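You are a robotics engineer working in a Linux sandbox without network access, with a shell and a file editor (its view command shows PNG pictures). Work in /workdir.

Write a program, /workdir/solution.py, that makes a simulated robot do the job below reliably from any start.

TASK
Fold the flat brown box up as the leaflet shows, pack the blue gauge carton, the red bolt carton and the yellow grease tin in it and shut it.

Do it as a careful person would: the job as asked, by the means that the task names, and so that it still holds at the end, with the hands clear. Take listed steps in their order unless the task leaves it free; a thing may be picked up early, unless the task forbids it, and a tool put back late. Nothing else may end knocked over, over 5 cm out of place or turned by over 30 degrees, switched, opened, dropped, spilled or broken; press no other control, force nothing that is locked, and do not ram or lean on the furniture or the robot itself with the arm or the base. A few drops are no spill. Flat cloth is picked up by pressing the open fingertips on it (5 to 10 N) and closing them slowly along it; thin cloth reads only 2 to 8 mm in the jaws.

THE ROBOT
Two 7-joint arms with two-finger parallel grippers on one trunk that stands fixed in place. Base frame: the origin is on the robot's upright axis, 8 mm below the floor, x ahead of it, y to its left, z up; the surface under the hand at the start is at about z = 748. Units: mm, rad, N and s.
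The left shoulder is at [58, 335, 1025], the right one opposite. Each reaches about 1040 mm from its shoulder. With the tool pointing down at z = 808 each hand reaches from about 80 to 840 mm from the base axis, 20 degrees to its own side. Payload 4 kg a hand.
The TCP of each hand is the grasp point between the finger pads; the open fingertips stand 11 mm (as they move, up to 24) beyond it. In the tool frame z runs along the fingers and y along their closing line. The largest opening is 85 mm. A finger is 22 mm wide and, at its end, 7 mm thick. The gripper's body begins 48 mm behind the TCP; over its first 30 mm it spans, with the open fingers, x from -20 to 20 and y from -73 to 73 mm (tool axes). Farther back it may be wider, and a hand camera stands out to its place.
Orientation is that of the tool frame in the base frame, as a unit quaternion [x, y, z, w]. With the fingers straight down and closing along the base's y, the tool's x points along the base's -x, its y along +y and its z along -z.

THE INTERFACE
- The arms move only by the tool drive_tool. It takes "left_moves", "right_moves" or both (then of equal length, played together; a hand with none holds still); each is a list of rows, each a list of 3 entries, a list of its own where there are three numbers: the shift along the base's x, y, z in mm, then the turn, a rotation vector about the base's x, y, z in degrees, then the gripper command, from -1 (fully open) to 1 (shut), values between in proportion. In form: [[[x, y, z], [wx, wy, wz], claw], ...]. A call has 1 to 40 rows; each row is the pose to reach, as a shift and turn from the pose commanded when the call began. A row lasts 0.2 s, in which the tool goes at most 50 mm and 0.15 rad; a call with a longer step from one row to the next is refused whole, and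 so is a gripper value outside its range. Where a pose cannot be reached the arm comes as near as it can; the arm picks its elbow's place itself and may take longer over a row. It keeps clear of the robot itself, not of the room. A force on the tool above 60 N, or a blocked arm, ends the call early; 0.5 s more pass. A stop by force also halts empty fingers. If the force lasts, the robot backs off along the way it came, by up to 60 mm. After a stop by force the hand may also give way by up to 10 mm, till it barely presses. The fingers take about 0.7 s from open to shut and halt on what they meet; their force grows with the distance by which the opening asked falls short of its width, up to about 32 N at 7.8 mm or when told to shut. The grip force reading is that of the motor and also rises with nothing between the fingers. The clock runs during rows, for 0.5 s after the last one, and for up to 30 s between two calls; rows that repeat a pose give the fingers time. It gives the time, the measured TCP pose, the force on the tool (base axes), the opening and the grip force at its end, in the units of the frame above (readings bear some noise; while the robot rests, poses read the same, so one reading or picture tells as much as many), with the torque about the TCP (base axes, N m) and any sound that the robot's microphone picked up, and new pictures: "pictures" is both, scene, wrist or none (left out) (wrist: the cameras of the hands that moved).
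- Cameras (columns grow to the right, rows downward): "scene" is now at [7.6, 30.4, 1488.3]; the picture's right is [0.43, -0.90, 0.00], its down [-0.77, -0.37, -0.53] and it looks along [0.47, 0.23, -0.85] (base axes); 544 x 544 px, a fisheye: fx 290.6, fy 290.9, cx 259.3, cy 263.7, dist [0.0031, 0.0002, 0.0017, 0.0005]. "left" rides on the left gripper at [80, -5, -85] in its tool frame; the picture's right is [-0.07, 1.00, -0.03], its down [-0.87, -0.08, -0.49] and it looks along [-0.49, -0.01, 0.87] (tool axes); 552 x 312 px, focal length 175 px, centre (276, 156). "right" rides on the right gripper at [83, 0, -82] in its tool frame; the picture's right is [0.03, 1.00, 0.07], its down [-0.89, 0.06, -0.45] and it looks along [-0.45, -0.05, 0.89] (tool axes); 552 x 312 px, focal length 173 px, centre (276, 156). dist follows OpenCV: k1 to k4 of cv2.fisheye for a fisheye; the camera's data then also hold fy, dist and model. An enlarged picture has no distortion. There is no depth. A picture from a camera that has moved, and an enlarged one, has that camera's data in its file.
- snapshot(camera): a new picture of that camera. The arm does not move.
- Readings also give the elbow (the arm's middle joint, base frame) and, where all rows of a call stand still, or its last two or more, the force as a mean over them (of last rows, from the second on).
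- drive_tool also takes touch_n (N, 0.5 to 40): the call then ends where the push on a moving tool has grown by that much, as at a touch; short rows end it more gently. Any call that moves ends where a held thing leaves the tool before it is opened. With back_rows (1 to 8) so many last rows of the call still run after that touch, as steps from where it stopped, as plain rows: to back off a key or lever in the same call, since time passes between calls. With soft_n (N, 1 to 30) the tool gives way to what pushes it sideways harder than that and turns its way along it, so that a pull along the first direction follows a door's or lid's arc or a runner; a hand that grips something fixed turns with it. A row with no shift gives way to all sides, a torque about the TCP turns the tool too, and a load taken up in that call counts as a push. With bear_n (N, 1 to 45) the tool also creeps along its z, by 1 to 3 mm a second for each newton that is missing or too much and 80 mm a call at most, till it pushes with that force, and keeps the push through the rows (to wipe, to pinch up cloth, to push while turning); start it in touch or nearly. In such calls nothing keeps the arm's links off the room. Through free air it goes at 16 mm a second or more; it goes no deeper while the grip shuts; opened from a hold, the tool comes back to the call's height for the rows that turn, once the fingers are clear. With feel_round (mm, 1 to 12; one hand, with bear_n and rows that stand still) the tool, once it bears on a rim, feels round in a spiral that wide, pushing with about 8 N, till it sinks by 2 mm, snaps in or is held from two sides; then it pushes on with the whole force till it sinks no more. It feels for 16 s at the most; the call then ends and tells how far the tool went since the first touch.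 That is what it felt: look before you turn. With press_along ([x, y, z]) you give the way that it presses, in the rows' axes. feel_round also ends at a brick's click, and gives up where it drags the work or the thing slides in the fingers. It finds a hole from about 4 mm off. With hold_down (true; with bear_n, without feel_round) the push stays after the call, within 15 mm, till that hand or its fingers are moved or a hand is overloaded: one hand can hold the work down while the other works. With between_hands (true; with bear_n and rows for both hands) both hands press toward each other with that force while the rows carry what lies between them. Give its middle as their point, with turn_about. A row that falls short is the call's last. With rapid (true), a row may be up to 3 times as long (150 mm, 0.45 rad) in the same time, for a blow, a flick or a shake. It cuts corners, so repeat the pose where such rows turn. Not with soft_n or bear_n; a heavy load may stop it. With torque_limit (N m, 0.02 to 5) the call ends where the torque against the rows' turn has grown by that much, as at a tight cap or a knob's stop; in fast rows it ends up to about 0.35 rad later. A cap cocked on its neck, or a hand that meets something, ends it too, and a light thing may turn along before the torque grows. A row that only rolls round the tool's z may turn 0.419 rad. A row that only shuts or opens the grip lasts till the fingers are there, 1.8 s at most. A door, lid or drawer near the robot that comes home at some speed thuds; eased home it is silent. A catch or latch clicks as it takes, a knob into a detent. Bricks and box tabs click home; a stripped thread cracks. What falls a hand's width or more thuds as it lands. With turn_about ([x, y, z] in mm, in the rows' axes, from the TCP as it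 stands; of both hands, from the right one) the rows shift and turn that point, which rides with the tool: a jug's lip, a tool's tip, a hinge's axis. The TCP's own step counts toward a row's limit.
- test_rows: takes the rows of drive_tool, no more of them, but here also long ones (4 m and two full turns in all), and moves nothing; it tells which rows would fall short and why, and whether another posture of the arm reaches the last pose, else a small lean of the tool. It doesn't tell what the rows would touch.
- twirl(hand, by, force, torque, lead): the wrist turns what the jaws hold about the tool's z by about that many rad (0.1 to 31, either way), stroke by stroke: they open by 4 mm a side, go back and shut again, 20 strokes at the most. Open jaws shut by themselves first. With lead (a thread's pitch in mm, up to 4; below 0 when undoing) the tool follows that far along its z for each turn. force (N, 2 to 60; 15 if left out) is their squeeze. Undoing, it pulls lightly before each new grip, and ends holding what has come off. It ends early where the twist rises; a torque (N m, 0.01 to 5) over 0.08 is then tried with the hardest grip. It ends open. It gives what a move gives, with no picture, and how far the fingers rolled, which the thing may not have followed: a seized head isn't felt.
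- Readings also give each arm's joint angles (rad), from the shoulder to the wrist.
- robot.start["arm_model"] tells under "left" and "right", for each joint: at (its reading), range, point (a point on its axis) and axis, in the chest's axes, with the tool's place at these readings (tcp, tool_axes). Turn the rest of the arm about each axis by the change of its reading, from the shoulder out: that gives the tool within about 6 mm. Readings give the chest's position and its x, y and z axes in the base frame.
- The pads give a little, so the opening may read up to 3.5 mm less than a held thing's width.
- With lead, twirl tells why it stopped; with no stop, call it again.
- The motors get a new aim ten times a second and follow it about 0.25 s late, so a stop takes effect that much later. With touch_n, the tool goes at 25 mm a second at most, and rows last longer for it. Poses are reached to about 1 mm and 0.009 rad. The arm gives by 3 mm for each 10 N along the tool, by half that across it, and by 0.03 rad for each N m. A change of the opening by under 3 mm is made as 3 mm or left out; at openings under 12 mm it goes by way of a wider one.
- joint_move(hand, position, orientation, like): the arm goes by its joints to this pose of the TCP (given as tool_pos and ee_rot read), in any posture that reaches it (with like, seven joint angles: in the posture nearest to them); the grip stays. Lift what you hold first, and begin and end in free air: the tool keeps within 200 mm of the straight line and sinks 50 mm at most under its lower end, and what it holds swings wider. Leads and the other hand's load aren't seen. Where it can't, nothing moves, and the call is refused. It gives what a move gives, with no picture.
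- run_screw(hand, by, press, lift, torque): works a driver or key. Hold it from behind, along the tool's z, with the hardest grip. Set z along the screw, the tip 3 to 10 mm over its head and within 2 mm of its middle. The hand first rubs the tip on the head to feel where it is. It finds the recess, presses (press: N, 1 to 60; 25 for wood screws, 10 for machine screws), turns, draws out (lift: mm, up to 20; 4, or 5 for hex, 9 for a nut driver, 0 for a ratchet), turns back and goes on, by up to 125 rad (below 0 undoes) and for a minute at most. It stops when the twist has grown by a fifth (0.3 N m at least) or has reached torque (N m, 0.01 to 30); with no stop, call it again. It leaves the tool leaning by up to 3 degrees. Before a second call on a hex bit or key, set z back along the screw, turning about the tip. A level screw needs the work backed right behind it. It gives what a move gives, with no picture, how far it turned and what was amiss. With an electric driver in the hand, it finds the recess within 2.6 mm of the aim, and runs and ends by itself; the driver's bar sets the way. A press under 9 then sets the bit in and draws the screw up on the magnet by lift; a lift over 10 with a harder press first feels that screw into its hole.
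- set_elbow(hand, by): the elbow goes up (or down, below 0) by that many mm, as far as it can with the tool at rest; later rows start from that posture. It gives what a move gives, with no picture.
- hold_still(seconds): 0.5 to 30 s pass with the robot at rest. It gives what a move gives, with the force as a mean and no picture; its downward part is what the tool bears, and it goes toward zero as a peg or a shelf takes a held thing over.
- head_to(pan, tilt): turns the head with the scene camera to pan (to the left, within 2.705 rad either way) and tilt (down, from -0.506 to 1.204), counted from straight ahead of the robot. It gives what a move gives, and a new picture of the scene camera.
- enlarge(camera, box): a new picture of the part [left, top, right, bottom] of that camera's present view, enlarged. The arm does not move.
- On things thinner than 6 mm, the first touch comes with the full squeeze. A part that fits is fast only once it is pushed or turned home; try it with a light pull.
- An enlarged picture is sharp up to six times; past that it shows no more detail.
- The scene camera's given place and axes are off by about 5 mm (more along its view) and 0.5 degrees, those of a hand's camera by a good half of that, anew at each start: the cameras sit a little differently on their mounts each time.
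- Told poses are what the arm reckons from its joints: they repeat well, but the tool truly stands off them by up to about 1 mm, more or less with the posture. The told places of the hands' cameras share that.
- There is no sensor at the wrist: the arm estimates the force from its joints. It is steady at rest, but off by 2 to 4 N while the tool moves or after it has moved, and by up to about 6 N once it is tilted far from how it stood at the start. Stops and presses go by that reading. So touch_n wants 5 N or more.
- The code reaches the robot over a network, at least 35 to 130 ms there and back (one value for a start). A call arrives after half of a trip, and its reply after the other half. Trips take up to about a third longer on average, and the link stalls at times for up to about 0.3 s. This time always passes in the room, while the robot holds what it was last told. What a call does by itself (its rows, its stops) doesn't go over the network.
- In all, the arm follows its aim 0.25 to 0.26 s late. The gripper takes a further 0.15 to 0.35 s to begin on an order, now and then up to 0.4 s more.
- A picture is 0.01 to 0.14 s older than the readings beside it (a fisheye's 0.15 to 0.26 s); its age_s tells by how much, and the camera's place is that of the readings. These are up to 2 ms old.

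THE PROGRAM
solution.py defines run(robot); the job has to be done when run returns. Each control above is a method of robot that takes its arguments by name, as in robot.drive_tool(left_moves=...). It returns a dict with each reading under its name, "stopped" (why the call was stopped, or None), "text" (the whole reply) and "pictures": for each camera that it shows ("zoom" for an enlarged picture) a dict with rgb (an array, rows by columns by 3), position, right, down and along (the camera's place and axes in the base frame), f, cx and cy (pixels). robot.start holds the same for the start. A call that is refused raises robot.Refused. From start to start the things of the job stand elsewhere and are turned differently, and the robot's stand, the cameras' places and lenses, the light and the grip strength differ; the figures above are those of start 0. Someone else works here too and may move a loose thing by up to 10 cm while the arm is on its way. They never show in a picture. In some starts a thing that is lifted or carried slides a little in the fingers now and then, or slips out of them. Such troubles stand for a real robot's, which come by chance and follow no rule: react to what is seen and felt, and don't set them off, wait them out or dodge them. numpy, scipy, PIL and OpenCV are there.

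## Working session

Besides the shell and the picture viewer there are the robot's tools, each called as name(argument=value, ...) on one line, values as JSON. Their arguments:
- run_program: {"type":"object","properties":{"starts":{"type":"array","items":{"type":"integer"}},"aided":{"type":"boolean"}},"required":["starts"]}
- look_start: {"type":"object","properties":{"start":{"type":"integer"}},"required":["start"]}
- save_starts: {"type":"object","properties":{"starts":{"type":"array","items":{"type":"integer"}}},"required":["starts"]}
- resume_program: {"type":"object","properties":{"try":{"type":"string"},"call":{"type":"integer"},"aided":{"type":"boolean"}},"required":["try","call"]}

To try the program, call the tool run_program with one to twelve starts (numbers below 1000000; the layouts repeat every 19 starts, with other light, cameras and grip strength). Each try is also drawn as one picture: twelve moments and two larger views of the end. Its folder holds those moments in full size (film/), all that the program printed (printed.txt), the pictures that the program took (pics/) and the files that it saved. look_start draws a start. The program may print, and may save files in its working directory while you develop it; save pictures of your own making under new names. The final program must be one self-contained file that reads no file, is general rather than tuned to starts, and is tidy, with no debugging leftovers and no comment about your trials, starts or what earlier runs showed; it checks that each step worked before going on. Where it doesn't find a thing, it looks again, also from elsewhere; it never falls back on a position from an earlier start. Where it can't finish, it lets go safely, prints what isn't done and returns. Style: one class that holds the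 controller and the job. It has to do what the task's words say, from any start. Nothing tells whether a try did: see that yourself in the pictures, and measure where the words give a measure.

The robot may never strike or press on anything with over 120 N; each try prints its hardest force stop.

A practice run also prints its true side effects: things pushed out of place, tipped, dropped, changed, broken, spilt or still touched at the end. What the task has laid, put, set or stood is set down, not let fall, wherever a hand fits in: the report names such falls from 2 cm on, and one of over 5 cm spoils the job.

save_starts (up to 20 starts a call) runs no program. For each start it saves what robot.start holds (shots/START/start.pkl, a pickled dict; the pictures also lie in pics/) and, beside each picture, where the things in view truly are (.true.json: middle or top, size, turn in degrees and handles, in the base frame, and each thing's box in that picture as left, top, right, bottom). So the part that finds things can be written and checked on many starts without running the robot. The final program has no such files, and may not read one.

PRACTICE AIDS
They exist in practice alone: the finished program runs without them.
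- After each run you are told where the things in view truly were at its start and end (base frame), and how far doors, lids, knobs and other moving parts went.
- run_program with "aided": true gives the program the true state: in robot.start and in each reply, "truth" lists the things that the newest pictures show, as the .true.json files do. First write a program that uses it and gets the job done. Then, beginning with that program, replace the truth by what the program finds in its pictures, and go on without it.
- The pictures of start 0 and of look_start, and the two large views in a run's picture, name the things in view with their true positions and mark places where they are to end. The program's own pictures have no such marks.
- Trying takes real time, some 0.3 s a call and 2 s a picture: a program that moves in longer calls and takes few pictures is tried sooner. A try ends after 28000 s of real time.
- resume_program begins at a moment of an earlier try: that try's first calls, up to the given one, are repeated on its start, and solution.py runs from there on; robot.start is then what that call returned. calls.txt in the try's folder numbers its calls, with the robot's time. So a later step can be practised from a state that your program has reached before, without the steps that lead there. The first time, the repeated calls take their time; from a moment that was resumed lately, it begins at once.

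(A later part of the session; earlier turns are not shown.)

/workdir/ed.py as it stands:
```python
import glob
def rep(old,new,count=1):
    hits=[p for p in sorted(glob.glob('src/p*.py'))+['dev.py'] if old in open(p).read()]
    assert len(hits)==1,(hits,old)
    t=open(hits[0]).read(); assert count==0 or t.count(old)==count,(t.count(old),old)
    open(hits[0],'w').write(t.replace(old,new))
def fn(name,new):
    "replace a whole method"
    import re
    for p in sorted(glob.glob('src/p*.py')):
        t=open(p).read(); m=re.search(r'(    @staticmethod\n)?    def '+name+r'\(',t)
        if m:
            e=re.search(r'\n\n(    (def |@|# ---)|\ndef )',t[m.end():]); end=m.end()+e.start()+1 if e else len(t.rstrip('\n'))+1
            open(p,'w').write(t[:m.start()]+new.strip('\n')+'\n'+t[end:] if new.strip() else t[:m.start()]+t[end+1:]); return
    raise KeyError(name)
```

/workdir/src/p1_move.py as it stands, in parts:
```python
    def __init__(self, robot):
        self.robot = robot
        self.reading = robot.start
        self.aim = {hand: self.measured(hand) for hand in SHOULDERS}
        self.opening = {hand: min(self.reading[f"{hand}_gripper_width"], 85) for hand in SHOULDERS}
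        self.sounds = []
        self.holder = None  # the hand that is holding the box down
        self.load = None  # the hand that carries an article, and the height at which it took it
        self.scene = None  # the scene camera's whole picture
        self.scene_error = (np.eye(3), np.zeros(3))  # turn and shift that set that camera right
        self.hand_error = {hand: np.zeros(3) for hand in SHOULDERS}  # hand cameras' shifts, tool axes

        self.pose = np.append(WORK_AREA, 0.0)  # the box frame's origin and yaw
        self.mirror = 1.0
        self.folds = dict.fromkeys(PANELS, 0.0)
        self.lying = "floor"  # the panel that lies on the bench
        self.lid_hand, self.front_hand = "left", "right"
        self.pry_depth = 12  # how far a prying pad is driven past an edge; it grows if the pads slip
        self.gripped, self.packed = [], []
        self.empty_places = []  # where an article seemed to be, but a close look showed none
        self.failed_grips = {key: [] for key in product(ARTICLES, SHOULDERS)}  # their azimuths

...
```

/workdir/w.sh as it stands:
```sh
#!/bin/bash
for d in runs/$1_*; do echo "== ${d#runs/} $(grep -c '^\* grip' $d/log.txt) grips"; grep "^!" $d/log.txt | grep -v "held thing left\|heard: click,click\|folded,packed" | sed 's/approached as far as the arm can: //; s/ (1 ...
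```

run_program(starts=[72,95,96], aided=true)

```text
start 72: the program ran to its end; ended at 1188 s after 473 calls; force stops 0; side effects: none; picture: runs/076_start72/film.png
truly, at the start (base frame, mm): flat brown box middle [424.0, 11.0, 745.0], turned -22.0 degrees; blue gauge carton middle [640.0, 225.0, 754.0], turned -51.0 degrees; flat brown box inside top [424.0, 13.0, 746.0], turned -22.0 degrees; red bolt carton middle [628.0, -128.0, 753.0], turned -57.0 degrees; yellow grease tin middle [690.0, 77.0, 754.0], turned -76.0 degrees; steel knurled nut middle [512.0, -434.0, 881.0], turned -9.0 degrees; red tray middle [556.0, -280.0, 757.0], turned -71.0 degrees; lantern handle middle [555.0, -440.0, 890.0], turned -9.0 degrees; flat brown box right front ear middle [485.0, -119.0, 745.0], turned to -0.0 degrees (shut 90.0, open 0.0); lantern hood middle [555.0, -440.0, 845.0], turned -9.0 degrees; steel knurled nut middle [597.0, -447.0, 881.0], turned -9.0 degrees; flat brown box inner wall middle [368.0, -127.0, 745.0], turned to 0.0 degrees (shut 90.0, open 0.0); flat brown box wall top middle [378.0, -102.0, 745.0], turned to -0.0 degrees (shut 90.0, open 0.0); flat brown box front wall middle [388.0, -78.0, 745.0], turned to -0.0 degrees (shut 90.0, open 0.0); flat brown box right side middle [521.0, -28.0, 745.0], turned to -0.0 degrees (shut 90.0, open 0.0); flat brown box lid flap middle [524.0, 262.0, 745.0], turned to 0.0 degrees (shut 90.0, open 0.0)
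truly, at the end (base frame, mm): flat brown box middle [421.0, -36.0, 745.0], turned -1.0 degrees; flat brown box inside top [421.0, -34.0, 746.0], turned -1.0 degrees; yellow grease tin middle [451.0, -60.0, 757.0], turned -136.0 degrees; steel knurled nut middle [512.0, -434.0, 881.0], turned -9.0 degrees; lantern handle middle [555.0, -440.0, 890.0], turned -9.0 degrees; lantern hood middle [555.0, -440.0, 845.0], turned -9.0 degrees; orange lantern middle [551.0, -463.0, 817.0], turned -9.0 degrees; yellow towel middle [326.0, 554.0, 768.0], its own corners [[348.0, 567.0, 746.0], [386.0, 628.0, 760.0], [369.0, 624.0, 802.0], [314.0, 399.0, 752.0]], 23% lying open; red tray middle [556.0, -280.0, 757.0], turned -71.0 degrees; flat brown box wall top middle [420.0, -104.0, 792.0], turned to 80.4 degrees (shut 90.0, open 0.0); flat brown box front wall middle [420.0, -107.0, 768.0], turned to 89.5 degrees (shut 90.0, open 0.0); flat brown box inner wall middle [420.0, -100.0, 770.0], turned to 98.6 degrees (shut 90.0, open 0.0); flat brown box lid flap middle [420.0, -96.0, 771.0], turned to 86.2 degrees (shut 90.0, open 0.0); corroded battery middle [563.0, -639.0, 796.0], turned -28.0 degrees; flat brown box lid middle [421.0, -29.0, 791.0], turned to 93.5 degrees (shut 90.0, open 0.0); flat brown box back wall middle [421.0, 37.0, 768.0], turned to 87.4 degrees (shut 90.0, open 0.0)
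truly, parts that move: flat brown box right front ear turns from 90 (shut) to 0 (open) degrees: -0 at the start, -6.8 to 138.7 on the way, 89.6 at the end; flat brown box inner wall turns from 90 (shut) to 0 (open) degrees: 0 at the start, 0 to 135 on the way, 98.6 at the end; flat brown box wall top turns from 90 (shut) to 0 (open) degrees: -0 at the start, -0 to 80.6 on the way, 80.4 at the end; flat brown box front wall turns from 90 (shut) to 0 (open) degrees: -0 at the start, -0 to 90.6 on the way, 89.5 at the end; flat brown box right side turns from 90 (shut) to 0 (open) degrees: -0 at the start, -0 to 137.7 on the way, 89.3 at the end; flat brown box lid flap turns from 90 (shut) to 0 (open) degrees: 0 at the start, -2.4 to 94.4 on the way, 86.2 at the end; flat brown box left lid wing turns from 90 (shut) to 0 (open) degrees: 0 at the start, 0 to 156.5 on the way, 93.1 at the end; flat brown box lid turns from 90 (shut) to 0 (open) degrees: -0 at the start, -0.3 to 93.5 on the way, 93.5 at the end

start 95: the program ran to its end; ended at 1049 s after 406 calls; force stops 0; side effects: none; picture: runs/076_start95/film.png
truly, at the start (base frame, mm): flat brown box middle [502.0, -74.0, 750.0], turned 54.0 degrees; blue gauge carton middle [757.0, -11.0, 759.0], turned 79.0 degrees; flat brown box inside top [501.0, -73.0, 751.0], turned 54.0 degrees; red bolt carton middle [714.0, 164.0, 757.0], turned -166.0 degrees; yellow grease tin middle [756.0, -99.0, 759.0], turned -109.0 degrees; flat brown box left front ear middle [518.0, -216.0, 750.0], turned to -0.0 degrees (shut 90.0, open 0.0); flat brown box left side middle [439.0, -159.0, 750.0], turned to 0.0 degrees (shut 90.0, open 0.0); flat brown box right lid wing middle [407.0,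 114.0, 750.0], turned to 0.0 degrees (shut 90.0, open 0.0); flat brown box front wall middle [579.0, -131.0, 750.0], turned to -0.0 degrees (shut 90.0, open 0.0); flat brown box wall top middle [600.0, -147.0, 750.0], turned to -0.0 degrees (shut 90.0, open 0.0); flat brown box inner wall middle [621.0, -162.0, 750.0], turned to -0.0 degrees (shut 90.0, open 0.0); flat brown box right back ear middle [488.0, 67.0, 750.0], turned to 0.0 degrees (shut 90.0, open 0.0); flat brown box left back ear middle [363.0, -102.0, 750.0], turned to 0.0 degrees (shut 90.0, open 0.0); flat brown box right side middle [564.0, 10.0, 750.0], turned to -0.0 degrees (shut 90.0, open 0.0); red tray middle [701.0, -340.0, 763.0], turned -72.0 degrees; flat brown box back wall middle [425.0, -18.0, 750.0], turned to -0.0 degrees (shut 90.0, open 0.0)
truly, at the end (base frame, mm): flat brown box middle [482.0, -63.0, 750.0], turned -4.0 degrees; flat brown box inside top [483.0, -62.0, 751.0], turned -4.0 degrees; red bolt carton middle [519.0, -39.0, 760.0], turned 175.0 degrees; yellow grease tin middle [511.0, -88.0, 762.0], turned 142.0 degrees; yellow towel middle [435.0, 496.0, 773.0], its own corners [[457.0, 509.0, 751.0], [495.0, 569.0, 765.0], [479.0, 565.0, 807.0], [421.0, 341.0, 757.0]], 23% lying open; flat brown box wall top middle [477.0, -132.0, 798.0], turned to 79.1 degrees (shut 90.0, open 0.0); flat brown box front wall middle [477.0, -135.0, 774.0], turned to 89.5 degrees (shut 90.0, open 0.0); flat brown box inner wall middle [478.0, -128.0, 775.0], turned to 99.9 degrees (shut 90.0, open 0.0); flat brown box lid flap middle [478.0, -123.0, 776.0], turned to 86.3 degrees (shut 90.0, open 0.0); lantern handle middle [683.0, -539.0, 895.0], turned -129.0 degrees; lantern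 hood middle [683.0, -539.0, 850.0], turned -129.0 degrees; orange lantern middle [665.0, -525.0, 822.0], turned -129.0 degrees; flat brown box lid middle [483.0, -56.0, 796.0], turned to 93.4 degrees (shut 90.0, open 0.0); flat brown box left side middle [401.0, -57.0, 774.0], turned to 89.3 degrees (shut 90.0, open 0.0); flat brown box left lid wing middle [407.0, -53.0, 778.0], turned to 92.9 degrees (shut 90.0, open 0.0); red tray middle [701.0, -340.0, 763.0], turned -72.0 degrees
truly, parts that move: flat brown box left front ear turns from 90 (shut) to 0 (open) degrees: -0 at the start, -5.5 to 147.5 on the way, 89.6 at the end; flat brown box left side turns from 90 (shut) to 0 (open) degrees: 0 at the start, 0 to 137.1 on the way, 89.3 at the end; flat brown box right lid wing turns from 90 (shut) to 0 (open) degrees: 0 at the start, 0 to 158.6 on the way, 94.3 at the end; flat brown box front wall turns from 90 (shut) to 0 (open) degrees: -0 at the start, -0 to 90.6 on the way, 89.5 at the end; flat brown box wall top turns from 90 (shut) to 0 (open) degrees: -0 at the start, -0 to 80.9 on the way, 79.1 at the end; flat brown box inner wall turns from 90 (shut) to 0 (open) degrees: -0 at the start, -0 to 122.3 on the way, 99.9 at the end; flat brown box right back ear turns from 90 (shut) to 0 (open) degrees: 0 at the start, -8.7 to 140.3 on the way, 89.6 at the end; flat brown box left back ear turns from 90 (shut) to 0 (open) degrees: 0 at the start, -5.5 to 143.3 on the way, 89.6 at the end

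start 96: the program ran to its end; ended at 1018 s after 400 calls; force stops 0; side effects: none; picture: runs/076_start96/film.png
truly, at the start (base frame, mm): flat brown box middle [441.0, 189.0, 748.0], turned -19.0 degrees; blue gauge carton middle [592.0, -16.0, 757.0], turned -127.0 degrees; flat brown box inside top [442.0, 191.0, 750.0], turned -19.0 degrees; red bolt carton middle [546.0, -117.0, 756.0], turned 85.0 degrees; yellow grease tin middle [660.0, 103.0, 757.0], turned -50.0 degrees; steel knurled nut middle [552.0, -385.0, 885.0], turned -18.0 degrees; red tray middle [534.0, -251.0, 762.0], turned -81.0 degrees; lantern handle middle [593.0, -398.0, 894.0], turned -18.0 degrees; lantern hood middle [593.0, -398.0, 848.0], turned -18.0 degrees; steel knurled nut middle [634.0, -411.0, 885.0], turned -18.0 degrees; flat brown box back wall middle [472.0, 279.0, 748.0], turned to -0.0 degrees (shut 90.0, open 0.0); flat brown box left back ear middle [372.0, 312.0, 748.0], turned to 0.0 degrees (shut 90.0, open 0.0); flat brown box lid middle [500.0, 364.0, 748.0], turned to 0.0 degrees (shut 90.0, open 0.0); flat brown box left lid wing middle [412.0, 398.0, 748.0], turned to 0.0 degrees (shut 90.0, open 0.0); flat brown box left side middle [341.0, 223.0, 748.0], turned to -0.0 degrees (shut 90.0, open 0.0); flat brown box right back ear middle [571.0, 245.0, 748.0], turned to 0.0 degrees (shut 90.0, open 0.0)
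truly, at the end (base frame, mm): flat brown box middle [424.0, 67.0, 748.0], turned -5.0 degrees; flat brown box inside top [424.0, 69.0, 750.0], turned -5.0 degrees; yellow grease tin middle [453.0, 40.0, 760.0], turned -130.0 degrees; steel knurled nut middle [552.0, -385.0, 885.0], turned -18.0 degrees; lantern handle middle [593.0, -398.0, 894.0], turned -18.0 degrees; lantern hood middle [593.0, -398.0, 848.0], turned -18.0 degrees; orange lantern middle [586.0, -420.0, 820.0], turned -18.0 degrees; red tray middle [534.0, -251.0, 762.0], turned -81.0 degrees; flat brown box left back ear middle [375.0, 140.0, 772.0], turned to 89.5 degrees (shut 90.0, open 0.0); flat brown box back wall middle [430.0, 139.0, 772.0], turned to 87.3 degrees (shut 90.0, open 0.0); yellow towel middle [311.0, 595.0, 771.0], its own corners [[333.0, 608.0, 750.0], [371.0, 667.0, 764.0], [355.0, 664.0, 805.0], [296.0, 441.0, 755.0]], 23% lying open; corroded battery middle [563.0, -583.0, 800.0], turned -131.0 degrees; flat brown box lid middle [425.0, 74.0, 795.0], turned to 92.8 degrees (shut 90.0, open 0.0); flat brown box left lid wing middle [349.0, 78.0, 777.0], turned to 93.7 degrees (shut 90.0, open 0.0); flat brown box left side middle [343.0, 74.0, 772.0], turned to 89.2 degrees (shut 90.0, open 0.0); flat brown box right lid wing middle [500.0, 65.0, 777.0], turned to 93.4 degrees (shut 90.0, open 0.0)
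truly, parts that move: flat brown box back wall turns from 90 (shut) to 0 (open) degrees: -0 at the start, -0.1 to 90.5 on the way, 87.3 at the end; flat brown box left back ear turns from 90 (shut) to 0 (open) degrees: 0 at the start, -9.3 to 144.2 on the way, 89.5 at the end; flat brown box lid turns from 90 (shut) to 0 (open) degrees: 0 at the start, -0.3 to 92.8 on the way, 92.8 at the end; flat brown box left lid wing turns from 90 (shut) to 0 (open) degrees: 0 at the start, 0 to 157.5 on the way, 93.7 at the end; flat brown box left side turns from 90 (shut) to 0 (open) degrees: -0 at the start, -0 to 139 on the way, 89.2 at the end; flat brown box right back ear turns from 90 (shut) to 0 (open) degrees: 0 at the start, -10 to 139.8 on the way, 89.5 at the end; flat brown box lid flap turns from 90 (shut) to 0 (open) degrees: 0 at the start, -3 to 101.7 on the way, 86.8 at the end; flat brown box right lid wing turns from 90 (shut) to 0 (open) degrees: 0 at the start, 0 to 157 on the way, 93.4 at the end
```

```bash
cd /workdir; ./w.sh 076; grep -E " pry " runs/076_start72/log.txt | grep -vE "STOP" | grep -E "(Ls|Rs|Lw|Rw|Fl|I|F)=" | cut -c1-130
```

```text
== 076_start72 4 grips
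      1 ! slide the blank into place: the side is not between the fingers
      1 ! fold the far side: not yet done
== 076_start95 3 grips
      1 ! slide the blank into place: the side is not between the fingers
== 076_start96 4 grips
  48 pry l [-59.9,13.0,27.6] F [0,1,-1] [4,-1,35] w 85.1  Ls=5 box=[430,12,745],-24,0  
  53 pry l [-54.2,12.6,40.5] F [-5,1,1] [5,-2,34] w 85.1  Ls=63 box=[431,11,745],-24,0  
  54 pry l [-85.1,12.9,22.4] F [0,1,1] [4,-2,34] w 85.1  Ls=30  
  107 pry l [65.7,15.6,31.3] F [13,5,6] [-15,-3,36] w 85.7  Rs=38 box=[415,-6,745],1,0  
  108 pry l [93.4,12.8,12.6] F [0,2,2] [-7,-1,35] w 85.1  Rs=15 box=[421,-6,745],0,0  
  112 pry l [50.5,13.2,38.5] F [4,2,-1] [-8,-1,35] w 85.1  Rs=71 box=[419,-6,745],1,0  
  113 pry l [86.9,12.7,20.1] F [0,2,0] [-7,0,34] w 85.1  Rs=35 box=[420,-6,745],1,0  
  169 pry r [0.4,-106.5,27.2] F [-3,-14,7] [-1,14,36] w 85.7  T=14 I=18 box=[427,-3,745],0,0  
  170 pry r [-0.0,-135.3,13.1] F [-1,-1,0] [1,7,34] w 84.7  T=0 I=4 box=[427,-6,745],0,0  
  174 pry r [-0.6,-90.1,37.9] F [-2,-4,2] [0,10,34] w 85.1  F=13 T=23 I=24 box=[426,-4,745],-1,0  
  175 pry r [-0.9,-123.5,19.9] F [-1,1,0] [2,7,33] w 84.7  F=0 T=8 I=10 box=[427,-6,745],-1,0  
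  227 pry l [-0.1,227.8,22.6] F [0,15,5] [-2,-9,35] w 85.7  Fl=32 box=[432,-30,745],3,0  
  228 pry l [0.2,257.4,11.0] F [0,1,0] [-2,-4,34] w 85.1  Fl=12 box=[432,-26,745],4,0  
  232 pry l [-0.1,211.4,31.4] F [0,4,-1] [-2,-7,34] w 85.1  Fl=71 box=[433,-28,745],4,0  
  233 pry l [0.5,243.7,17.0] F [0,1,1] [-1,-4,33] w 85.1  Fl=35 box=[433,-27,745],4,0  
  262 pry l [57.8,194.9,28.8] F [14,5,8] [-10,-6,36] w 85.7  Rw=44 box=[421,-10,789],3,38  
  263 pry l [83.1,192.7,11.3] F [0,2,0] [-10,-6,36] w 85.1  Rw=19  
  267 pry l [40.8,193.3,30.2] F [3,2,-2] [-9,-5,36] w 85.1  Rw=77  
  268 pry l [74.2,193.2,15.9] F [0,2,2] [-9,-5,35] w 85.1  Rw=38  
  283 pry l [-54.2,196.2,22.1] F [-15,6,4] [-1,0,34] w 85.7  I=99 Lw=32 box=[426,-9,789],1,38  
  284 pry l [-80.2,193.0,11.5] F [-1,3,1] [-1,-1,34] w 85.1  Lw=12  
  288 pry l [-34.4,193.6,32.0] F [-3,1,-1] [-1,0,34] w 85.1  Lw=73  
  289 pry l [-66.5,193.3,18.0] F [0,2,0] [-1,0,34] w 85.1  Lw=36  
```

```bash
cd /workdir && grep -n -B22 -A3 "not between" runs/076_start95/log.txt | cut -c1-150; echo; grep -E " pry " runs/076_start9[56]/log.txt | grep -vE "STOP" | grep -E "(Ls|Rs|Lw|Rw|Fl|I|F)=" | cut -c24-130 | awk 'NR%4==1'
```

```text
28-  19 fly r [-65.9,-13.3,27.2] F [0,1,1] [3,8,35] w 85.2  box=[505,-77,750],54,0  [19,39,-6,106,4,31,-63]
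29-  20 pry r [-100.0,-12.6,11.1] F [1,0,0] [3,8,34] w 85.2    
30-  21 pry r [-93.9,-13.7,5.3] F [0,0,1] [3,8,34] w 85.2    
31-  22 pry r [-93.6,-13.9,3.0] F [0,0,1] [3,8,34] w 85.2   STOP 
32-  23 pry r [-86.1,-12.7,2.3] F [-2,0,0] [3,7,34] w 85.2   STOP 
33-  24 pry r [-65.8,-14.5,27.6] F [0,0,0] [5,5,33] w 85.2  box=[508,-75,750],54,0  
34-  25 pry r [-94.1,-14.3,14.6] F [1,0,0] [5,6,33] w 85.2    
35-  26 pry r [-93.8,-14.4,5.1] F [1,-1,1] [5,5,33] w 85.2    
36-  27 pry r [-93.5,-14.0,3.0] F [0,-1,1] [5,7,35] w 85.2   STOP 
37-  28 pry r [-82.5,-13.2,2.4] F [-1,1,1] [5,6,35] w 85.2  box=[509,-76,750],54,0 STOP 
38-  29 pry r [-55.7,-14.6,41.3] F [-1,-1,0] [5,6,35] w 85.2  Ls=1 box=[509,-76,750],55,0  
39-  30 pry r [-88.0,-14.7,22.7] F [1,1,1] [5,5,34] w 85.2    
40-  31 push_over r [-86.8,-30.8,8.4] F [0,0,0] [5,4,34] w 70.4  Ls=0  
41-  32 push_over r [-48.0,-31.2,33.2] F [0,1,2] [5,4,34] w 70.4    
42-  33 pinch r [-81.3,-30.4,28.4] F [0,0,1] [5,4,34] w 0.0    
43-  34 fly r [-297.2,-88.7,220.6] F [0,0,2] [5,4,34] w 0.0    [-13,8,-7,107,0,64,6]
44-  35 release_hold l [1.3,28.8,12.3] F [2,0,-1] [0,0,2] w 0.0  box=[504,-74,750],55,0  
45-  36 fly l [295.7,348.3,221.4] F [0,-2,1] [0,0,2] w 0.0    [9,7,19,108,-3,64,10]
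46-  fit [504.8,-74.2,748.6,54.6] 0.41
47-  fit [504.8,-74.2,748.6,54.6] 0.41
48-* 37 track [0.8,-0.2,0.1] -0.4
49-* 37 fold near side 1 0.4
50:! slide the blank into place: the side is not between the fingers
51-  38 fly l [-1.3,24.6,60.7] F [4,0,1] [0,0,1] w 0.0    [43,37,-4,122,-27,-21,-71]
52-  39 fly l [1.1,25.0,60.0] F [3,-1,1] [0,0,1] w 0.0    [43,37,-4,122,-27,-21,-71]
53-  40 hold l [0.4,25.0,12.8] F [2,0,1] [0,0,1] w 0.0    

t:  29 pry r [-55.7,-14.6,41.3] F [-1,-1,0] [5,6,35] w 85.2  Ls=1 box=[509,-76,750],55,0  
t:  54 pry r [-83.1,-13.6,22.9] F [-2,0,1] [8,4,35] w 84.8  Ls=34  
t:  92 pry l [84.9,13.7,20.0] F [-1,1,0] [-7,-2,33] w 85.2  Rs=34  
t:  154 pry r [-0.4,-128.2,20.8] F [1,1,0] [0,7,34] w 84.8  F=0 T=8 I=10  
t:  209 pry l [-0.9,248.9,17.4] F [1,0,1] [-3,-9,35] w 84.8  Fl=35  
t:  244 pry l [75.8,192.5,16.3] F [-1,0,0] [-7,-4,35] w 85.2  Rw=36  
t:  265 pry l [-70.2,193.3,18.4] F [1,1,1] [-1,-1,33] w 84.8  Lw=34  
t:  63 pry l [73.2,16.8,28.2] F [10,4,0] [-3,-7,34] w 85.5  Ls=43 Rs=34 box=[416,69,748],-3,0  
t:  125 pry r [0.4,-118.3,26.5] F [1,-19,5] [-1,6,35] w 85.5  T=15 I=16 box=[421,68,748],-3,0  
t:  173 pry l [0.5,237.8,24.7] F [-1,17,5] [-4,-12,35] w 85.5  Fl=35 box=[427,67,748],-3,0  
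t:  208 pry l [66.6,192.8,25.7] F [12,3,3] [-6,-15,35] w 85.5  Rw=38  
t:  229 pry l [-52.1,193.2,23.4] F [0,2,-1] [-2,-12,34] w 85.1  Lw=4 box=[429,85,792],-4,38  
```

```bash
cd /workdir && python3 - <<'E'
from ed import *
rep("self.pry_depth = 12 ","self.pry_depth = 13 ")
E
cat src/p2_see.py
```

```text
    # ------------------------------------------------------------------ pictures

    @staticmethod
    def project(view, points):
        """Array column and row at which a picture shows points of the base frame."""
        offset = points - view["position"]
        x, y, z = (offset @ np.array(view[axis]) for axis in ("right", "down", "along"))
        if view.get("model") == "fisheye":
            radius = np.maximum(np.hypot(x, y), 1e-9)
            angle = np.arctan2(radius, z)
            scale = angle * np.polyval([*view["dist"][::-1], 1], angle ** 2) / radius
        else:
            scale = 1 / np.maximum(z, 1.0)
        return np.stack([view["cx"] + view["f"] * x * scale, view["cy"] + view["f"] * y * scale], -1) - 0.5

    def sample(self, view, layer, points):
        """Values of one of a view's layers at points of the base frame."""
        pixels = self.project(view, points).astype(np.float32)
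        if pixels.ndim == 2:
            return cv2.remap(layer, pixels[None], None, cv2.INTER_LINEAR)[0]
        return cv2.remap(layer, pixels, None, cv2.INTER_LINEAR)

    @staticmethod
    def plane(middle, half, step):
        """A level grid of points; its rows run along the base's x, its columns along y."""
        x, y = np.mgrid[-half[0]:half[0] + step / 2:step, -half[1]:half[1] + step / 2:step]
        return np.stack([x, y, np.zeros_like(x)], -1) + middle

    def study(self, picture):
        """A view: the picture with its colours against the bench's, its board and its edges."""
        view = dict(picture, position=np.array(picture["position"], float))
        red, green, blue = cv2.split(np.log(cv2.GaussianBlur(np.float32(picture["rgb"]), (0, 0), 0.7) + 6))
        tone = cv2.merge([red - green, green - blue, green])
        pale = cv2.resize(tone, None, fx=0.125, fy=0.125, interpolation=cv2.INTER_AREA).reshape(-1, 3)
        pale = pale[(pale[:, 2] > np.percentile(pale[:, 2], 85) - 0.5) & (np.abs(pale[:, 1] - 0.14) < 0.3)]
        if len(pale):  # the bench is the least red of the pale things in view
            tone -= np.median(pale[pale[:, 0] <= np.percentile(pale[:, 0], 35)], 0)
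        view["tone"] = tone
        warmth = tone[..., 0] + tone[..., 1]
        view["board"] = np.clip((warmth - 0.1) / 0.16, 0, 1) * (tone[..., 0] < 0.5) * (tone[..., 1] < 0.55)
        view["bench"] = np.float32((warmth < 0.14) & (np.abs(tone[..., 0] - tone[..., 1]) < 0.09) & (tone[..., 2] > -0.6))
        close = cv2.dilate(view["board"], np.ones((7, 7)))
        tensor = 0
        for layer in (green, warmth):
            gx, gy = (cv2.Sobel(layer, -1, *order, scale=1 / 8) for order in ((1, 0), (0, 1)))
            tensor = tensor + cv2.merge([gx * gx, 2 * gx * gy, gy * gy])
        tensor *= (close / (tensor[..., 0] + tensor[..., 2] + 0.06 ** 2))[..., None]
        view["edges"] = {blur: cv2.GaussianBlur(tensor, (0, 0), blur) for blur in (4, 1.3)}
        return view

    def look(self, point=None, half=85):
        """An enlarged view from the scene camera round a point of the base frame, or of the box."""
        point = self.to_base((0, 55, 20)) if point is None else point
        u, v = np.clip(self.project(self.scene, point), half, self.scene["rgb"].shape[0] - half)
        box = [int(edge) for edge in (u - half, v - half, u + half, v + half)]
        picture = self.call("enlarge", camera="scene", box=box)["pictures"]["zoom"]
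        rotation, shift = self.scene_error
        data = {key: rotation @ picture[key] for key in ("position", "right", "down", "along")}
        return self.study({**picture, **data, "position": data["position"] + shift})

    def look_from(self, hand):
        picture = self.call("snapshot", camera=hand)["pictures"][hand]
        return self.study({**picture, "position": picture["position"] + self.measured(hand)[1] @ self.hand_error[hand]})

    def look_down(self, hand, place, azimuth):
        """A view from a hand high over a place of the box frame, or as near to it as the arm gets."""
        arm = np.subtract(place, self.to_box(SHOULDERS[hand])[:2])
        place = place - arm * max(0, 1 - 650 / np.linalg.norm(arm))
        self.fly(hand, ((*place, 190), attitude(azimuth), 85), 190)
        return self.look_from(hand)

    # ------------------------------------------------------------------ seeing the box

    def axes(self, yaw=None):
        """The box frame's axes; it is left-handed where the lid lies to the robot's right."""
        return turn(self.pose[3] if yaw is None else yaw) @ np.diag([self.mirror, 1.0, 1.0])

    def to_base(self, points, pose=None):
        pose = self.pose if pose is None else pose
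        return np.asarray(points, float) @ self.axes(pose[3]).T + pose[:3]

    def to_box(self, points):
        return (points - self.pose[:3]) @ self.axes()

    def panels(self, folds):
        """Outlines of the panels' middle planes in the box frame, at the given fold angles."""
        frames = {None: np.eye(4)}
        for name, (parent, outline) in PANELS.items():
            crease = outline[1] - outline[0]
            axis = np.append(crease / np.linalg.norm(crease), 0)
            axis *= np.sign(np.cross(axis, np.append(outline[2] - outline[1], 0))[2])
            hinge = np.eye(4)
            hinge[:3, :3] = turn(folds[name], axis)
            hinge[:3, 3] = (np.eye(3) - hinge[:3, :3]) @ np.append(outline[0], BOARD / 2)
            frames[name] = frames[parent] @ hinge
        level = np.linalg.inv(frames[self.lying])
        return {name: np.array([(x, y, BOARD / 2, 1) for x, y in outline]) @ (level @ frames[name])[:3].T
                for name, (_, outline) in PANELS.items()}

    def unhidden(self, view, panels, points):
        """Which points of the box frame no panel hides from the camera."""
        rays = self.to_box(view["position"]) - points
        rays /= np.linalg.norm(rays, axis=1, keepdims=True)
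        seen = np.ones(len(points), bool)
        for corners in panels.values():
            along = corners[1] - corners[0]
            normal = np.cross(along, corners[2] - corners[1])
            frame = np.array([v / np.linalg.norm(v) for v in (along, np.cross(normal, along), normal)])
            start, step, flat = (points - corners[0]) @ frame.T, rays @ frame.T, (corners - corners[0]) @ frame.T
            distance = -start[:, 2] / (step[:, 2] + 1e-9)
            hit = (start + distance[:, None] * step)[:, :2]
            seen &= ~((distance > BOARD) & (hit > flat.min(0)[:2]).all(1) & (hit < flat.max(0)[:2]).all(1))
        return seen

    def edge_pieces(self, view, folds, names):
        """Both ends of short pieces of the named panels' edges that the camera can see."""
        panels, pieces = self.panels(folds), []
        for name in names:
            for a, b in zip(panels[name][1:], np.roll(panels[name], -1, 0)[1:]):
                line = np.linspace(a, b, int(np.linalg.norm(b - a) / 4) + 2)
                pieces.append(np.stack([line[:-1], line[1:]], 1))
        pieces = np.concatenate(pieces)
        return pieces[self.unhidden(view, panels, pieces.mean(1))]

    def edge_support(self, view, pieces, pose, blur=1.3):
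        """For each piece, from 0 to 1, how clearly the picture has an edge along it."""
        if not len(pieces):
            return np.zeros(0)
        ends = self.to_base(pieces, pose)
        dx, dy = np.diff(self.project(view, ends), axis=1)[:, 0].T
        across = np.stack([dy * dy, -dx * dy, dx * dx], 1) / (dx * dx + dy * dy + 0.3)[:, None]
        return (self.sample(view, view["edges"][blur], ends.mean(1)) * across).sum(1)

    def fit_pose(self, view, pose, free=(0, 1, 3)):
        """The pose near the given one whose edges match the view best, and how well they do."""
        pieces = self.edge_pieces(view, self.folds, PANELS)
        sight = pose[:3] - view["position"]
        steps = np.array([(1, 0, 0, 0), (0, 1, 0, 0), (*(sight / 250), 0), (0, 0, 0, 0.3)])[list(free)]
        moves = (np.indices([3] * len(free)).reshape(len(free), -1).T - 1) @ steps
        for blur, size in ((4, 4), (4, 1.5), (1.3, 1), (1.3, 0.25)):
            for _ in range(12):
                scores = [self.edge_support(view, pieces, pose + size * move, blur).mean() for move in moves]
                if max(scores) <= scores[len(moves) // 2]:
                    break
                pose = pose + size * moves[np.argmax(scores)]
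        return pose, max(scores)

    def search_box(self, view, middle, reach, yaws):
        """Poses within reach of the middle at which the box's silhouette fits the board's colour."""
        step, half, found = 4, 340, []
        board = self.sample(view, view["board"], self.plane(middle, np.add(reach, half), step))
        eye = view["position"] - middle
        outlines = self.panels(self.folds).values()
        for yaw in yaws:
            shape = np.zeros((2 * half // step + 1,) * 2, np.float32)
            for corners in outlines:
                corners = corners @ self.axes(yaw).T
                corners = eye + (corners - eye) * (eye[2] / (eye[2] - corners[:, 2:]))
                cv2.fillConvexPoly(shape, np.int32((corners[:, 1::-1] + half) / step + 0.5), 1)
            inside = cv2.erode(shape, np.ones((3, 3)))
            outside = cv2.dilate(shape, np.ones((9, 9))) - shape
            score = cv2.matchTemplate(board, inside / inside.sum() - outside / outside.sum(), cv2.TM_CCORR)
            shift = np.array(np.unravel_index(score.argmax(), score.shape)) * step - reach
            found.append((score.max(), np.array([*(middle + (*shift, 0)), yaw])))
        return [pose for _, pose in sorted(found, key=lambda entry: -entry[0])]

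    def track(self):
        """Looks where the box is now, in case it slid or was moved, and returns the view."""
        view = self.look()
        rival = self.search_box(view, self.pose[:3], (120, 120), self.pose[3] + np.arange(-40, 41, 4))[0]
        (pose, match), (other, other_match) = self.fit_pose(view, self.pose), self.fit_pose(view, rival)
        if max(match, other_match) > 0.16:  # else an arm hides it
            self.pose = other if other_match > 1.1 * match else pose
        return view

    def lies_still(self, slack=4):
        before = self.pose.copy()
        self.track()
        return np.abs(self.pose - before).max() < slack

    def agreement(self, view, folds):
        """How much of the view's edges and board the box explains at these fold angles."""
        pieces = self.edge_pieces(view, folds, PANELS)
        pixel_size = np.linalg.norm(self.pose[:3] - view["position"]) / view["f"]
        places = self.project(view, self.to_base(pieces.mean(1))) * pixel_size
        crowding = np.clip(1 - cdist(places, places) / 6, 0, None).sum(1) / 6
        edges = ((self.edge_support(view, pieces, self.pose) - 0.12) / crowding).sum()
        shape = np.zeros(view["board"].shape, np.uint8)
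        for corners in self.panels(folds).values():
            cv2.fillConvexPoly(shape, np.int32(self.project(view, self.to_base(corners)) + 0.5), 1)
        return edges + 0.04 * pixel_size ** 2 * (view["board"][shape > 0] - view["bench"][shape > 0]).sum()

    def fit_fold(self, view, *names):
        """Measures the named panels' fold angles, keeps them and returns the first."""
        def best(choices):
            return max(({**self.folds, **dict(zip(names, angles))} for angles in product(*choices)),
                       key=lambda folds: self.agreement(view, folds))

        step = len(names)
        rough = best([range(0, 113, 4 * step)] * len(names))
        self.folds = best([range(max(rough[name] - 3 * step, 0), rough[name] + 4 * step, step) for name in names])
        return self.folds[names[0]]

    # ------------------------------------------------------------------ seeing the bench

    def find_article(self, view, name):
        """Middle (base frame), length, width and heading of an article that stands on the bench."""
        weights, threshold, size = ARTICLES[name]
        colour = view["tone"][..., :2] @ np.float32(weights) * (view["tone"][..., 2] > -2.2)
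        mask = cv2.morphologyEx(np.uint8(colour > threshold), cv2.MORPH_OPEN, np.ones((2, 2)))
        gap = 2 * int(5 * view["f"] / np.linalg.norm(self.pose[:3] - view["position"])) + 1
        mask = cv2.morphologyEx(mask, cv2.MORPH_CLOSE, np.ones((gap, gap)))
        lowest = 14 if name.endswith("tin") else 2  # only the tin's lid is coloured
        found = []
        for contour in cv2.findContours(mask, cv2.RETR_EXTERNAL, cv2.CHAIN_APPROX_SIMPLE)[0]:
            if cv2.contourArea(contour) < 60 or contour.min() < 2 or (contour >= np.flip(mask.shape) - 2).any():
                continue
            pixels = (cv2.convexHull(contour)[:, 0] - (view["cx"], view["cy"])) / view["f"]
            rays = pixels @ np.array([view["right"], view["down"]]) + view["along"]
            top, foot = (np.float32(view["position"] + rays / rays[:, 2:] * (z - view["position"][2]))[:, :2].copy()
                         for z in self.pose[2] + np.array([ARTICLE_HEIGHT, lowest]))
            area, footprint = cv2.intersectConvexConvex(top, foot)
            if area > 0.45 * size[0] * size[1] and np.linalg.norm(footprint.mean(0) - WORK_AREA[:2]) < 500:
                middle, sides, angle = cv2.minAreaRect(footprint)
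                misfit = np.abs(np.log(np.sort(sides)[::-1] / size)).max()
                if name.endswith("tin"):
                    sides = [max(sides) + 1] * 2
                found.append((misfit, {"middle": np.array([*middle, self.pose[2]]), "length": max(sides),
                                       "width": min(sides), "heading": angle + 90 * (sides[1] > sides[0])}))
        misfit, article = min(found, key=lambda entry: entry[0], default=(1, None))
        return article if misfit < 0.25 else None

    def choose_place(self, view):
        """The pose for the flat blank that suits the arms and leaves the fingers room round it."""
        step, half = 4, np.array([440, 600])
        grid = self.plane((*WORK_AREA[:2], self.pose[2]), half, step)
        tone = cv2.medianBlur(self.sample(view, view["tone"], grid), 3)
        count, patches = cv2.connectedComponents(np.uint8(self.sample(view, view["bench"], grid) > 0.6), connectivity=4)
        brightness = np.bincount(patches.ravel(), tone[..., 2].ravel(), count) / np.bincount(patches.ravel(), None, count)
        bare = np.uint8((brightness > -0.3)[patches] & (patches > 0))  # the room's floor is darker
        for corners in self.panels(self.folds).values():
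            cv2.fillConvexPoly(bare, np.int32((self.to_base(corners) - grid[0, 0])[:, 1::-1] / step + 0.5), 1)
        bare = cv2.morphologyEx(bare, cv2.MORPH_CLOSE, np.ones((9, 9)))  # bridges painted lines
        things = np.uint8(np.any([tone[..., :2] @ weights > limit for weights, limit, _ in ARTICLES.values()], 0))
        things = cv2.morphologyEx(things, cv2.MORPH_CLOSE, np.ones((3, 3)))
        things = cv2.morphologyEx(things, cv2.MORPH_OPEN, cv2.getStructuringElement(cv2.MORPH_ELLIPSE, (9, 9)))
        crowded = np.clip(1 - cv2.distanceTransform(1 - things, cv2.DIST_L2, 3) * step / 25, 0, 1)
        unsupported = np.clip(1 - cv2.distanceTransform(bare, cv2.DIST_L2, 3) * step / 25, 0, 1)
        unsupported *= np.where(tone[..., 0] + tone[..., 1] > 0.25, 0.3, 1)  # wood beside the bench

        blank = np.concatenate([np.linspace(outline, np.roll(outline, 1, 0), 3, endpoint=False).reshape(-1, 2)
                                for _, outline in PANELS.values()])
        fingertips = [(0, -185), (0, 300)] + [(s * x, y) for s in (1, -1) for x, y in ((143, 25), (130, 205))]
        fingers = [(1.05 * x + dx, 1.02 * y + dy) for x, y in fingertips for dx, dy in product((-4, 4), (-12, 8))]
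        hands = [(0, y) for y in (-210, -235, -255, 325, 345)]
        x, y = np.mgrid[380:600:8, -160:161:8].reshape(2, -1)
        square = self.pose[3] - wrap(self.pose[3], 180)
        options = []
        for slant in range(-16, 17, 4):
            def placed(points):
                return np.array(points) @ self.axes(square + slant)[:2, :2].T + np.stack([x, y], 1)[:, None]

            def under(layer, points):
                cells = np.clip(np.int32((placed(points) - grid[0, 0, :2]) / step + 0.5), 0, np.array(layer.shape) - 1)
                return layer[cells[..., 0], cells[..., 1]]

            stretch = np.linalg.norm(placed([(-113, 205), (126, 30)]) - SHOULDERS[self.lid_hand][:2], axis=2)
            cost = (4 * under(crowded, blank).max(1) + 8 * under(crowded, fingers).max(1) + 2 * under(crowded, hands).sum(1)
                    + 10 * under(unsupported, blank).mean(1) + 2 * under(unsupported, fingertips).sum(1)
                    + np.abs(stretch - np.clip(stretch, 255, 705)).sum(1) / 8
                    + ((x - 450) / 110) ** 2 + ((y + 10 * self.mirror) / 130) ** 2 + (slant / 18) ** 2)
            options.append((cost.min(), x[cost.argmin()], y[cost.argmin()], self.pose[2], square + slant))
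        return np.array(min(options)[1:])
```

```bash
cd /workdir && cat src/p4_pack.py
```

```text
    # ------------------------------------------------------------------ packing

    def views_of_bench(self):
        """One view after another: from the scene camera, then from the hands, which see behind the lid."""
        for shift, half in (((60, 0, 0), 130), ((80, 220, 0), 100), ((80, -220, 0), 100)):
            yield self.look(WORK_AREA + shift, half)
        for hand, y, azimuth in ((self.lid_hand, 190, 90), (self.lid_hand, 60, 90), (self.front_hand, -120, -90)):
            view = self.look_down(hand, (120, y), azimuth)
            self.park(hand)
            yield view

    def survey(self):
        """Where the articles lie that are not yet packed; it looks on past a sighting that has misled before."""
        wanted, found = [name for name in ARTICLES if name not in self.packed], {}
        for view in self.views_of_bench():
            seen = {name: self.find_article(view, name) for name in wanted}
            found.update({name: article for name, article in seen.items() if article})
            wanted = [name for name in wanted if name not in found
                      or any(np.linalg.norm(found[name]["middle"] - place) < 15 for place in self.empty_places)]
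            if not wanted:
                break
        return found

    def obstacles(self, articles):
        """Points (base frame) along the edges of the box's panels and of these articles' tops."""
        outlines = [self.to_base(corners) for corners in self.panels(self.folds).values()]
        for name, article in articles.items():
            corners = [(-1, -1), (1, -1), (1, 1), (-1, 1)]
            if name.endswith("tin"):
                corners = [polar(1, angle) for angle in range(0, 360, 45)]
            top = [(x * article["length"] / 2, y * article["width"] / 2, ARTICLE_HEIGHT) for x, y in corners]
            outlines.append(article["middle"] + top @ turn(article["heading"]).T)
        return np.concatenate([np.linspace(outline, np.roll(outline, 1, 0), 8).reshape(-1, 3) for outline in outlines])

    @staticmethod
    def room(points, tip, rotation, opening):
        """How far the fingers, knuckles, body and camera of a hand keep from the points."""
        parts = np.array([[(0, 0, -22), (11, opening / 2 + 13, 23)], [(0, 0, -80), (20, 73, 30)],
                          [(-8, 0, -215), (47, 45, 115)], [(50, 0, -106), (50, 45, 19)]])
        return (np.abs(((points - tip) @ rotation)[:, None] - parts[:, 0]) - parts[:, 1]).max(2).min()

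    @staticmethod
    def stretch(hand, tip, rotation):
        """From shoulder to wrist, with the fingertips at a point of the base frame; endless if out of reach."""
        arm = tip - HAND * rotation[:, 2] - SHOULDERS[hand]
        length = np.linalg.norm(arm)
        if not 255 < length < UPPER_ARM + FOREARM - 8:
            return np.inf
        dip = np.degrees(np.arccos((length ** 2 + FOREARM ** 2 - UPPER_ARM ** 2) / (2 * length * FOREARM)))
        forearm = turn(dip, (*polar(1, heading(arm) + 90), 0)) @ arm / length
        return length if forearm @ rotation[:, 2] > np.cos(np.radians(108)) else np.inf

    def plan_grip(self, name, articles):
        """The best way to take an article: (cost, hand, azimuth in the base frame, lean, width)."""
        article, options = articles[name], []
        obstacles = self.obstacles({key: other for key, other in articles.items() if key != name})
        is_round, tip = name.endswith("tin"), article["middle"] + (0, 0, 9)
        for twist, lean in product(range(0, 360, 15 if is_round else 90), (10, 17, 24, 31, 38)):
            azimuth = twist if is_round else article["heading"] + twist
            lengthwise = not is_round and twist % 180 == 90
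            width = article["length" if lengthwise else "width"]
            rotation = attitude(azimuth, lean, azimuth + 180)
            room = self.room(obstacles, tip, rotation, min(width + 15, 85))
            overhead = tip + (*(-110 * rotation[:2, 2]), 170)
            for hand, shoulder in SHOULDERS.items():
                stretch = max(self.stretch(hand, point, rotation) for point in (tip, overhead))
                wound = abs(wrap(azimuth - heading(tip - shoulder)))
                failures = sum(abs(wrap(azimuth - other)) < 40 for other in self.failed_grips[name, hand])
                if np.isfinite(stretch):
                    cost = (stretch / 150 + lean / 12 + wound / 150 + 4 * (lengthwise or lean > 25)
                            + max(0, 10 - room) / 3 + 20 * (room < 0) + failures ** 2)
                    options.append((cost, hand, azimuth, lean, width))
        return min(options, default=None)

    def grip_gently(self, hand, width, force):
        """Closes a little farther each time until the pads just hold: a full grip crushes a carton."""
        before = 0
        for opening in np.arange(min(width + 5, 81), width - 6, -0.3):
            self.set_jaws(hand, opening + 4, opening)
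            if self.reading[f"{hand}_gripper_force"] + before > 2 * force:
                return
            before = self.reading[f"{hand}_gripper_force"]
        raise RuntimeError("the fingers closed on nothing")

    def set_jaws(self, hand, *openings):
        rows = [[[0, 0, 0], [0, 0, 0], float(max(1 - opening / 42.5, -1))] for opening in openings for _ in range(3)]
        self.call("drive_tool", **{f"{hand}_moves": rows})
        self.opening[hand] = min(openings[-1], 85)

    def pick_up(self, name, articles):
        """Checks the article's place from just above it, then grips it. Returns the grip."""
        for _ in range(4):
            grip = self.plan_grip(name, articles)
            if not grip:
                raise RuntimeError(f"the {name} is out of reach")
            _, hand, azimuth, lean, width = grip
            self.park("left" if hand == "right" else "right")
            rotation = self.waypoint((self.pose[:3], attitude(azimuth, lean, azimuth + 180)), 0)[1]
            before, opening = articles[name], min(width + 15, 85)
            above = self.to_box(before["middle"]) + (0, 0, 56)
            self.fly(hand, (above - 110 * rotation[:, 2], rotation, opening), 180 if self.tip(hand)[2] > 100 else 70)
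            self.move(hand, [(above, rotation, opening)] * 2)
            articles[name] = article = self.find_article(self.look_from(hand), name)
            if not article:
                self.empty_places.append(before["middle"])
                raise RuntimeError(f"the {name} is not where it was")
            turned = 0 if name.endswith("tin") else wrap(article["heading"] - before["heading"], 180)
            if np.linalg.norm(article["middle"] - before["middle"]) < 10 and abs(turned) < 8:
                break
        else:
            raise RuntimeError(f"the {name} does not stay in place")
        width = article["length" if width > before["width"] else "width"]
        rotation, place = turn(self.mirror * turned) @ rotation, self.to_box(article["middle"])
        self.move(hand, [(place + (0, 0, 54), rotation, opening)], 60)
        low = 5 + 11 * np.sin(np.radians(lean))
        if self.move(hand, [(place + (0, 0, low), rotation, opening)], 15, touch_n=6) and self.tip(hand)[2] > low + 4:
            raise RuntimeError("a finger came down on something")
        self.grip_gently(hand, width, 2.0 if name in self.gripped else 1.15)
        self.gripped.append(name)
        if name.endswith("tin"):
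            self.set_jaws(hand, *[self.opening[hand] - 3.2] * 2)
        return hand, lean > 25 or width > article["width"]

    def set_down(self, hand, height):
        """Lowers the held article until it stands, lets go and lifts the hand."""
        place, rotation, opening = self.here(hand)
        if not self.move(hand, [((*place[:2], height + 8), rotation, opening)], 25, touch_n=6):
            self.touch(hand, [((*place[:2], height - 1.5), rotation, opening)], 5)
        self.load = None
        self.set_jaws(hand, self.reading[f"{hand}_gripper_width"] + 6.5)
        self.move(hand, [self.here(hand, (0, 0, 55))], 80)

    def free_spot(self, name, articles):
        """A bare place beside the tray's far wall, for taking an article anew."""
        others = [self.to_box(articles[key]["middle"])[:2] for key in articles if key != name]
        spots = [np.array([x, y]) for x in (145, 170, 195) for y in range(-120, 121, 20)]
        return max(spots, key=lambda spot: min([np.linalg.norm(spot - other) for other in others] + [105])
                   - 0.3 * spot[0] - 0.02 * np.linalg.norm(spot - self.to_box(articles[name]["middle"])[:2]))

    def pack_article(self, name, articles):
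        hand, awkward = self.pick_up(name, articles)
        start, rotation, opening = self.here(hand)
        self.load = hand, start[2]
        self.move(hand, [self.here(hand, (0, 0, 25))], 40)
        if awkward:
            spot = self.free_spot(name, articles)
            radial = heading(spot - self.to_box(SHOULDERS[hand])[:2])
            long_side = heading(self.axes().T @ np.append(polar(1, articles[name]["heading"]), 0))
            rotation = turn(np.clip(wrap(radial - long_side, 180), -50, 50)) @ rotation
            self.fly(hand, ((*spot, start[2] + 27), rotation, opening), start[2] + 27)
            self.set_down(hand, start[2])
            return
        *slot, azimuth = SLOTS[name]
        rotation = turn(azimuth - heading(rotation[:, 0])) @ rotation
        height = start[2] + 58
        if start[1] > 60:  # round the open lid
            self.fly(hand, ((np.sign(start[0]) * 175, 30, height), self.here(hand)[1], opening), height)
        self.ensure("bring it over the tray", lambda _: self.fly(hand, ((*slot, height), rotation, opening), height),
                    lambda: self.lies_still(10))
        self.set_down(hand, start[2] + BOARD)

    def in_tray(self, view, name):
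        """Whether the article's colour shows on the tray's floor, clear of where the lid's parts go."""
        weights, threshold, (length, width) = ARTICLES[name]
        floor = self.plane((0, 5, BOARD + ARTICLE_HEIGHT), (70, 60), 2)
        coloured = self.sample(view, view["tone"], self.to_base(floor))[..., :2] @ weights > threshold
        return 4 * coloured.sum() > 0.4 * length * width

    def all_packed(self):
        self.park_both()
        view = self.track()
        self.packed = [name for name in ARTICLES if self.in_tray(view, name)]
        return len(self.packed) == len(ARTICLES)

    def pack(self):
        rounds = 0
        while not self.all_packed():
            rounds += 1
            if rounds > 16:
                raise RuntimeError("not in the box: " + ", ".join(name for name in ARTICLES if name not in self.packed))
            articles = self.survey()
            grips = {name: self.plan_grip(name, articles) for name in ARTICLES if name in articles}
            name = min((name for name in grips if grips[name]), key=lambda name: grips[name][0] > 20, default=None)
            if not name:
                continue
            try:
                self.pack_article(name, articles)
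            except RuntimeError as trouble:
                print(f"pack the {name}: {trouble}")
                _, hand, azimuth, *_ = grips[name]
                self.failed_grips[name, hand].append(azimuth)

    # ------------------------------------------------------------------ shutting

    def astride_lid(self, slope, gap=0):
        """The open lid hand with one pad on the lid and the other as a stop behind the back wall."""
        point = polar(70, slope) + polar(BOARD / 2, slope - 90) + (0, WALL + BOARD / 2)
        lean = np.degrees(np.arccos((BOARD / 2 + gap - point[0]) / 80))
        return self.across(np.array([0, END_Y]), 90, 0)(point, lean, 80, 80)

    def swing_lid(self, attempt):
        """Brings the lid over until its wings are inside, while the front hand holds the tray by its rim."""
        hand, helper = self.lid_hand, self.front_hand
        front, back = self.across(np.array([0, -END_Y]), -90, 0), self.across(np.array([0, END_Y]), 90, 0)

        def pushing(radius, slope, opening):
            standoff = BOARD / 2 + max(0, 7 * np.sin(np.radians(slope - 130)))
            return back(polar(radius, slope) + polar(standoff, slope - 90) + (0, WALL + BOARD / 2), 50, opening, opening + 7)

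        over, pressing = (front(((-2.3, 0.5, -5)[attempt % 3], up), 45, 22, 22) for up in (56, 43.5))
        self.fly(helper, over)
        self.move(helper, [pressing], 10)
        if self.tip(helper)[2] < pressing[0][2] + 2.5 or not self.lies_still():
            raise RuntimeError("the finger does not rest on the tray's rim")
        self.fly(hand, back((200, 70), 50, 0, 7), 190)
        self.move(hand, [back(polar(160, angle), 50, 0, 7) for angle in range(25, 76, 10)] + [pushing(85, 90, 0)], 80)
        self.move(hand, [pushing(75, 105, 30), pushing(75, 120, 60), pushing(76, 132, 80), pushing(77, 142, 80),
                         self.astride_lid(147, 3)], 30)

    def tuck_flap(self):
        """The front hand bends the flap in behind the front wall while the lid comes down."""
        hand, helper = self.lid_hand, self.front_hand
        front = self.across(np.array([0, -END_Y]), -90, 0)

        def on_flap(slope, flap, radius):
            y, z = polar(LID, slope) + polar(radius, slope + flap) + polar(BOARD / 2, slope + flap - 90)
            give = flap / 9  # of the arm and the back wall
            return front((-(2 * END_Y + give + y), z + WALL + BOARD / 2), 45, 34, 41)

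        self.move(helper, [front((-3, 58), 45, 22, 22), front((35, 70), 45, 22, 29), front((35, 100), 45, 34, 41)], 60)
        self.move(hand, [self.astride_lid(153, 1), self.astride_lid(159)], 25)
        self.move(helper, [on_flap(159, flap, 28) for flap in (25, 40, 55, 70, 85, 98)], 25)
        for asked, *finger in ((165, 163, 101, 28), (169, 165, 101, 25), (171, 166, 100, 22), (173, 168, 96, 18)):
            self.drive({hand: [self.astride_lid(asked)], helper: [on_flap(*finger)]}, 25)
        entered = self.tip(hand)[2] < self.astride_lid(173)[0][2] + 8
        self.move(helper, [front((60, 90), 45, 34, 41)], 80)
        if entered:
            self.move(hand, [self.astride_lid(177, 2)] + [self.astride_lid(182, 3)] * 10, 15)
        self.move(hand, [self.astride_lid(175, 6), self.astride_lid(160, 10)], 30)
        if not entered:
            raise RuntimeError("the flap stands on the front wall")

    def shut(self):
        def close(attempt):
            self.swing_lid(attempt)
            self.tuck_flap()

        def stays_shut():
            self.park_both()
            self.wait(3)
            if self.fit_fold(self.look(), "lid", "back wall") + self.folds["back wall"] > 150:
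                self.folds.update({"back wall": 88, "lid": 92, "flap": 88})
            return 174 <= self.fit_fold(self.track(), "lid") + self.folds["back wall"] <= 186

        self.ensure("shut the lid", close, stays_shut, 5)

    # ------------------------------------------------------------------ the job

    def run(self):
        steps = [
            ("lay the blank out", self.lay_out),
            ("raise the sides", self.raise_sides),
            ("fold the ears in", self.fold_ears),
            ("roll and lock the front wall", self.fold_front),
            ("raise the back wall", self.raise_back),
            ("fold the lid's flap and wings", self.fold_lid_parts),
            ("pack the articles", self.pack),
            ("shut the lid", self.shut),
        ]
        for index, (_, step) in enumerate(steps):
            try:
                step()
            except (RuntimeError, self.robot.Refused) as trouble:
                print(f"Gave up: {trouble}. Not done: {', '.join(name for name, _ in steps[index:])}.")
                with suppress(RuntimeError, self.robot.Refused):
                    self.park_both()
                return
        print("The box is folded, packed and shut.")


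def run(robot):
    BoxPacker(robot).run()
```

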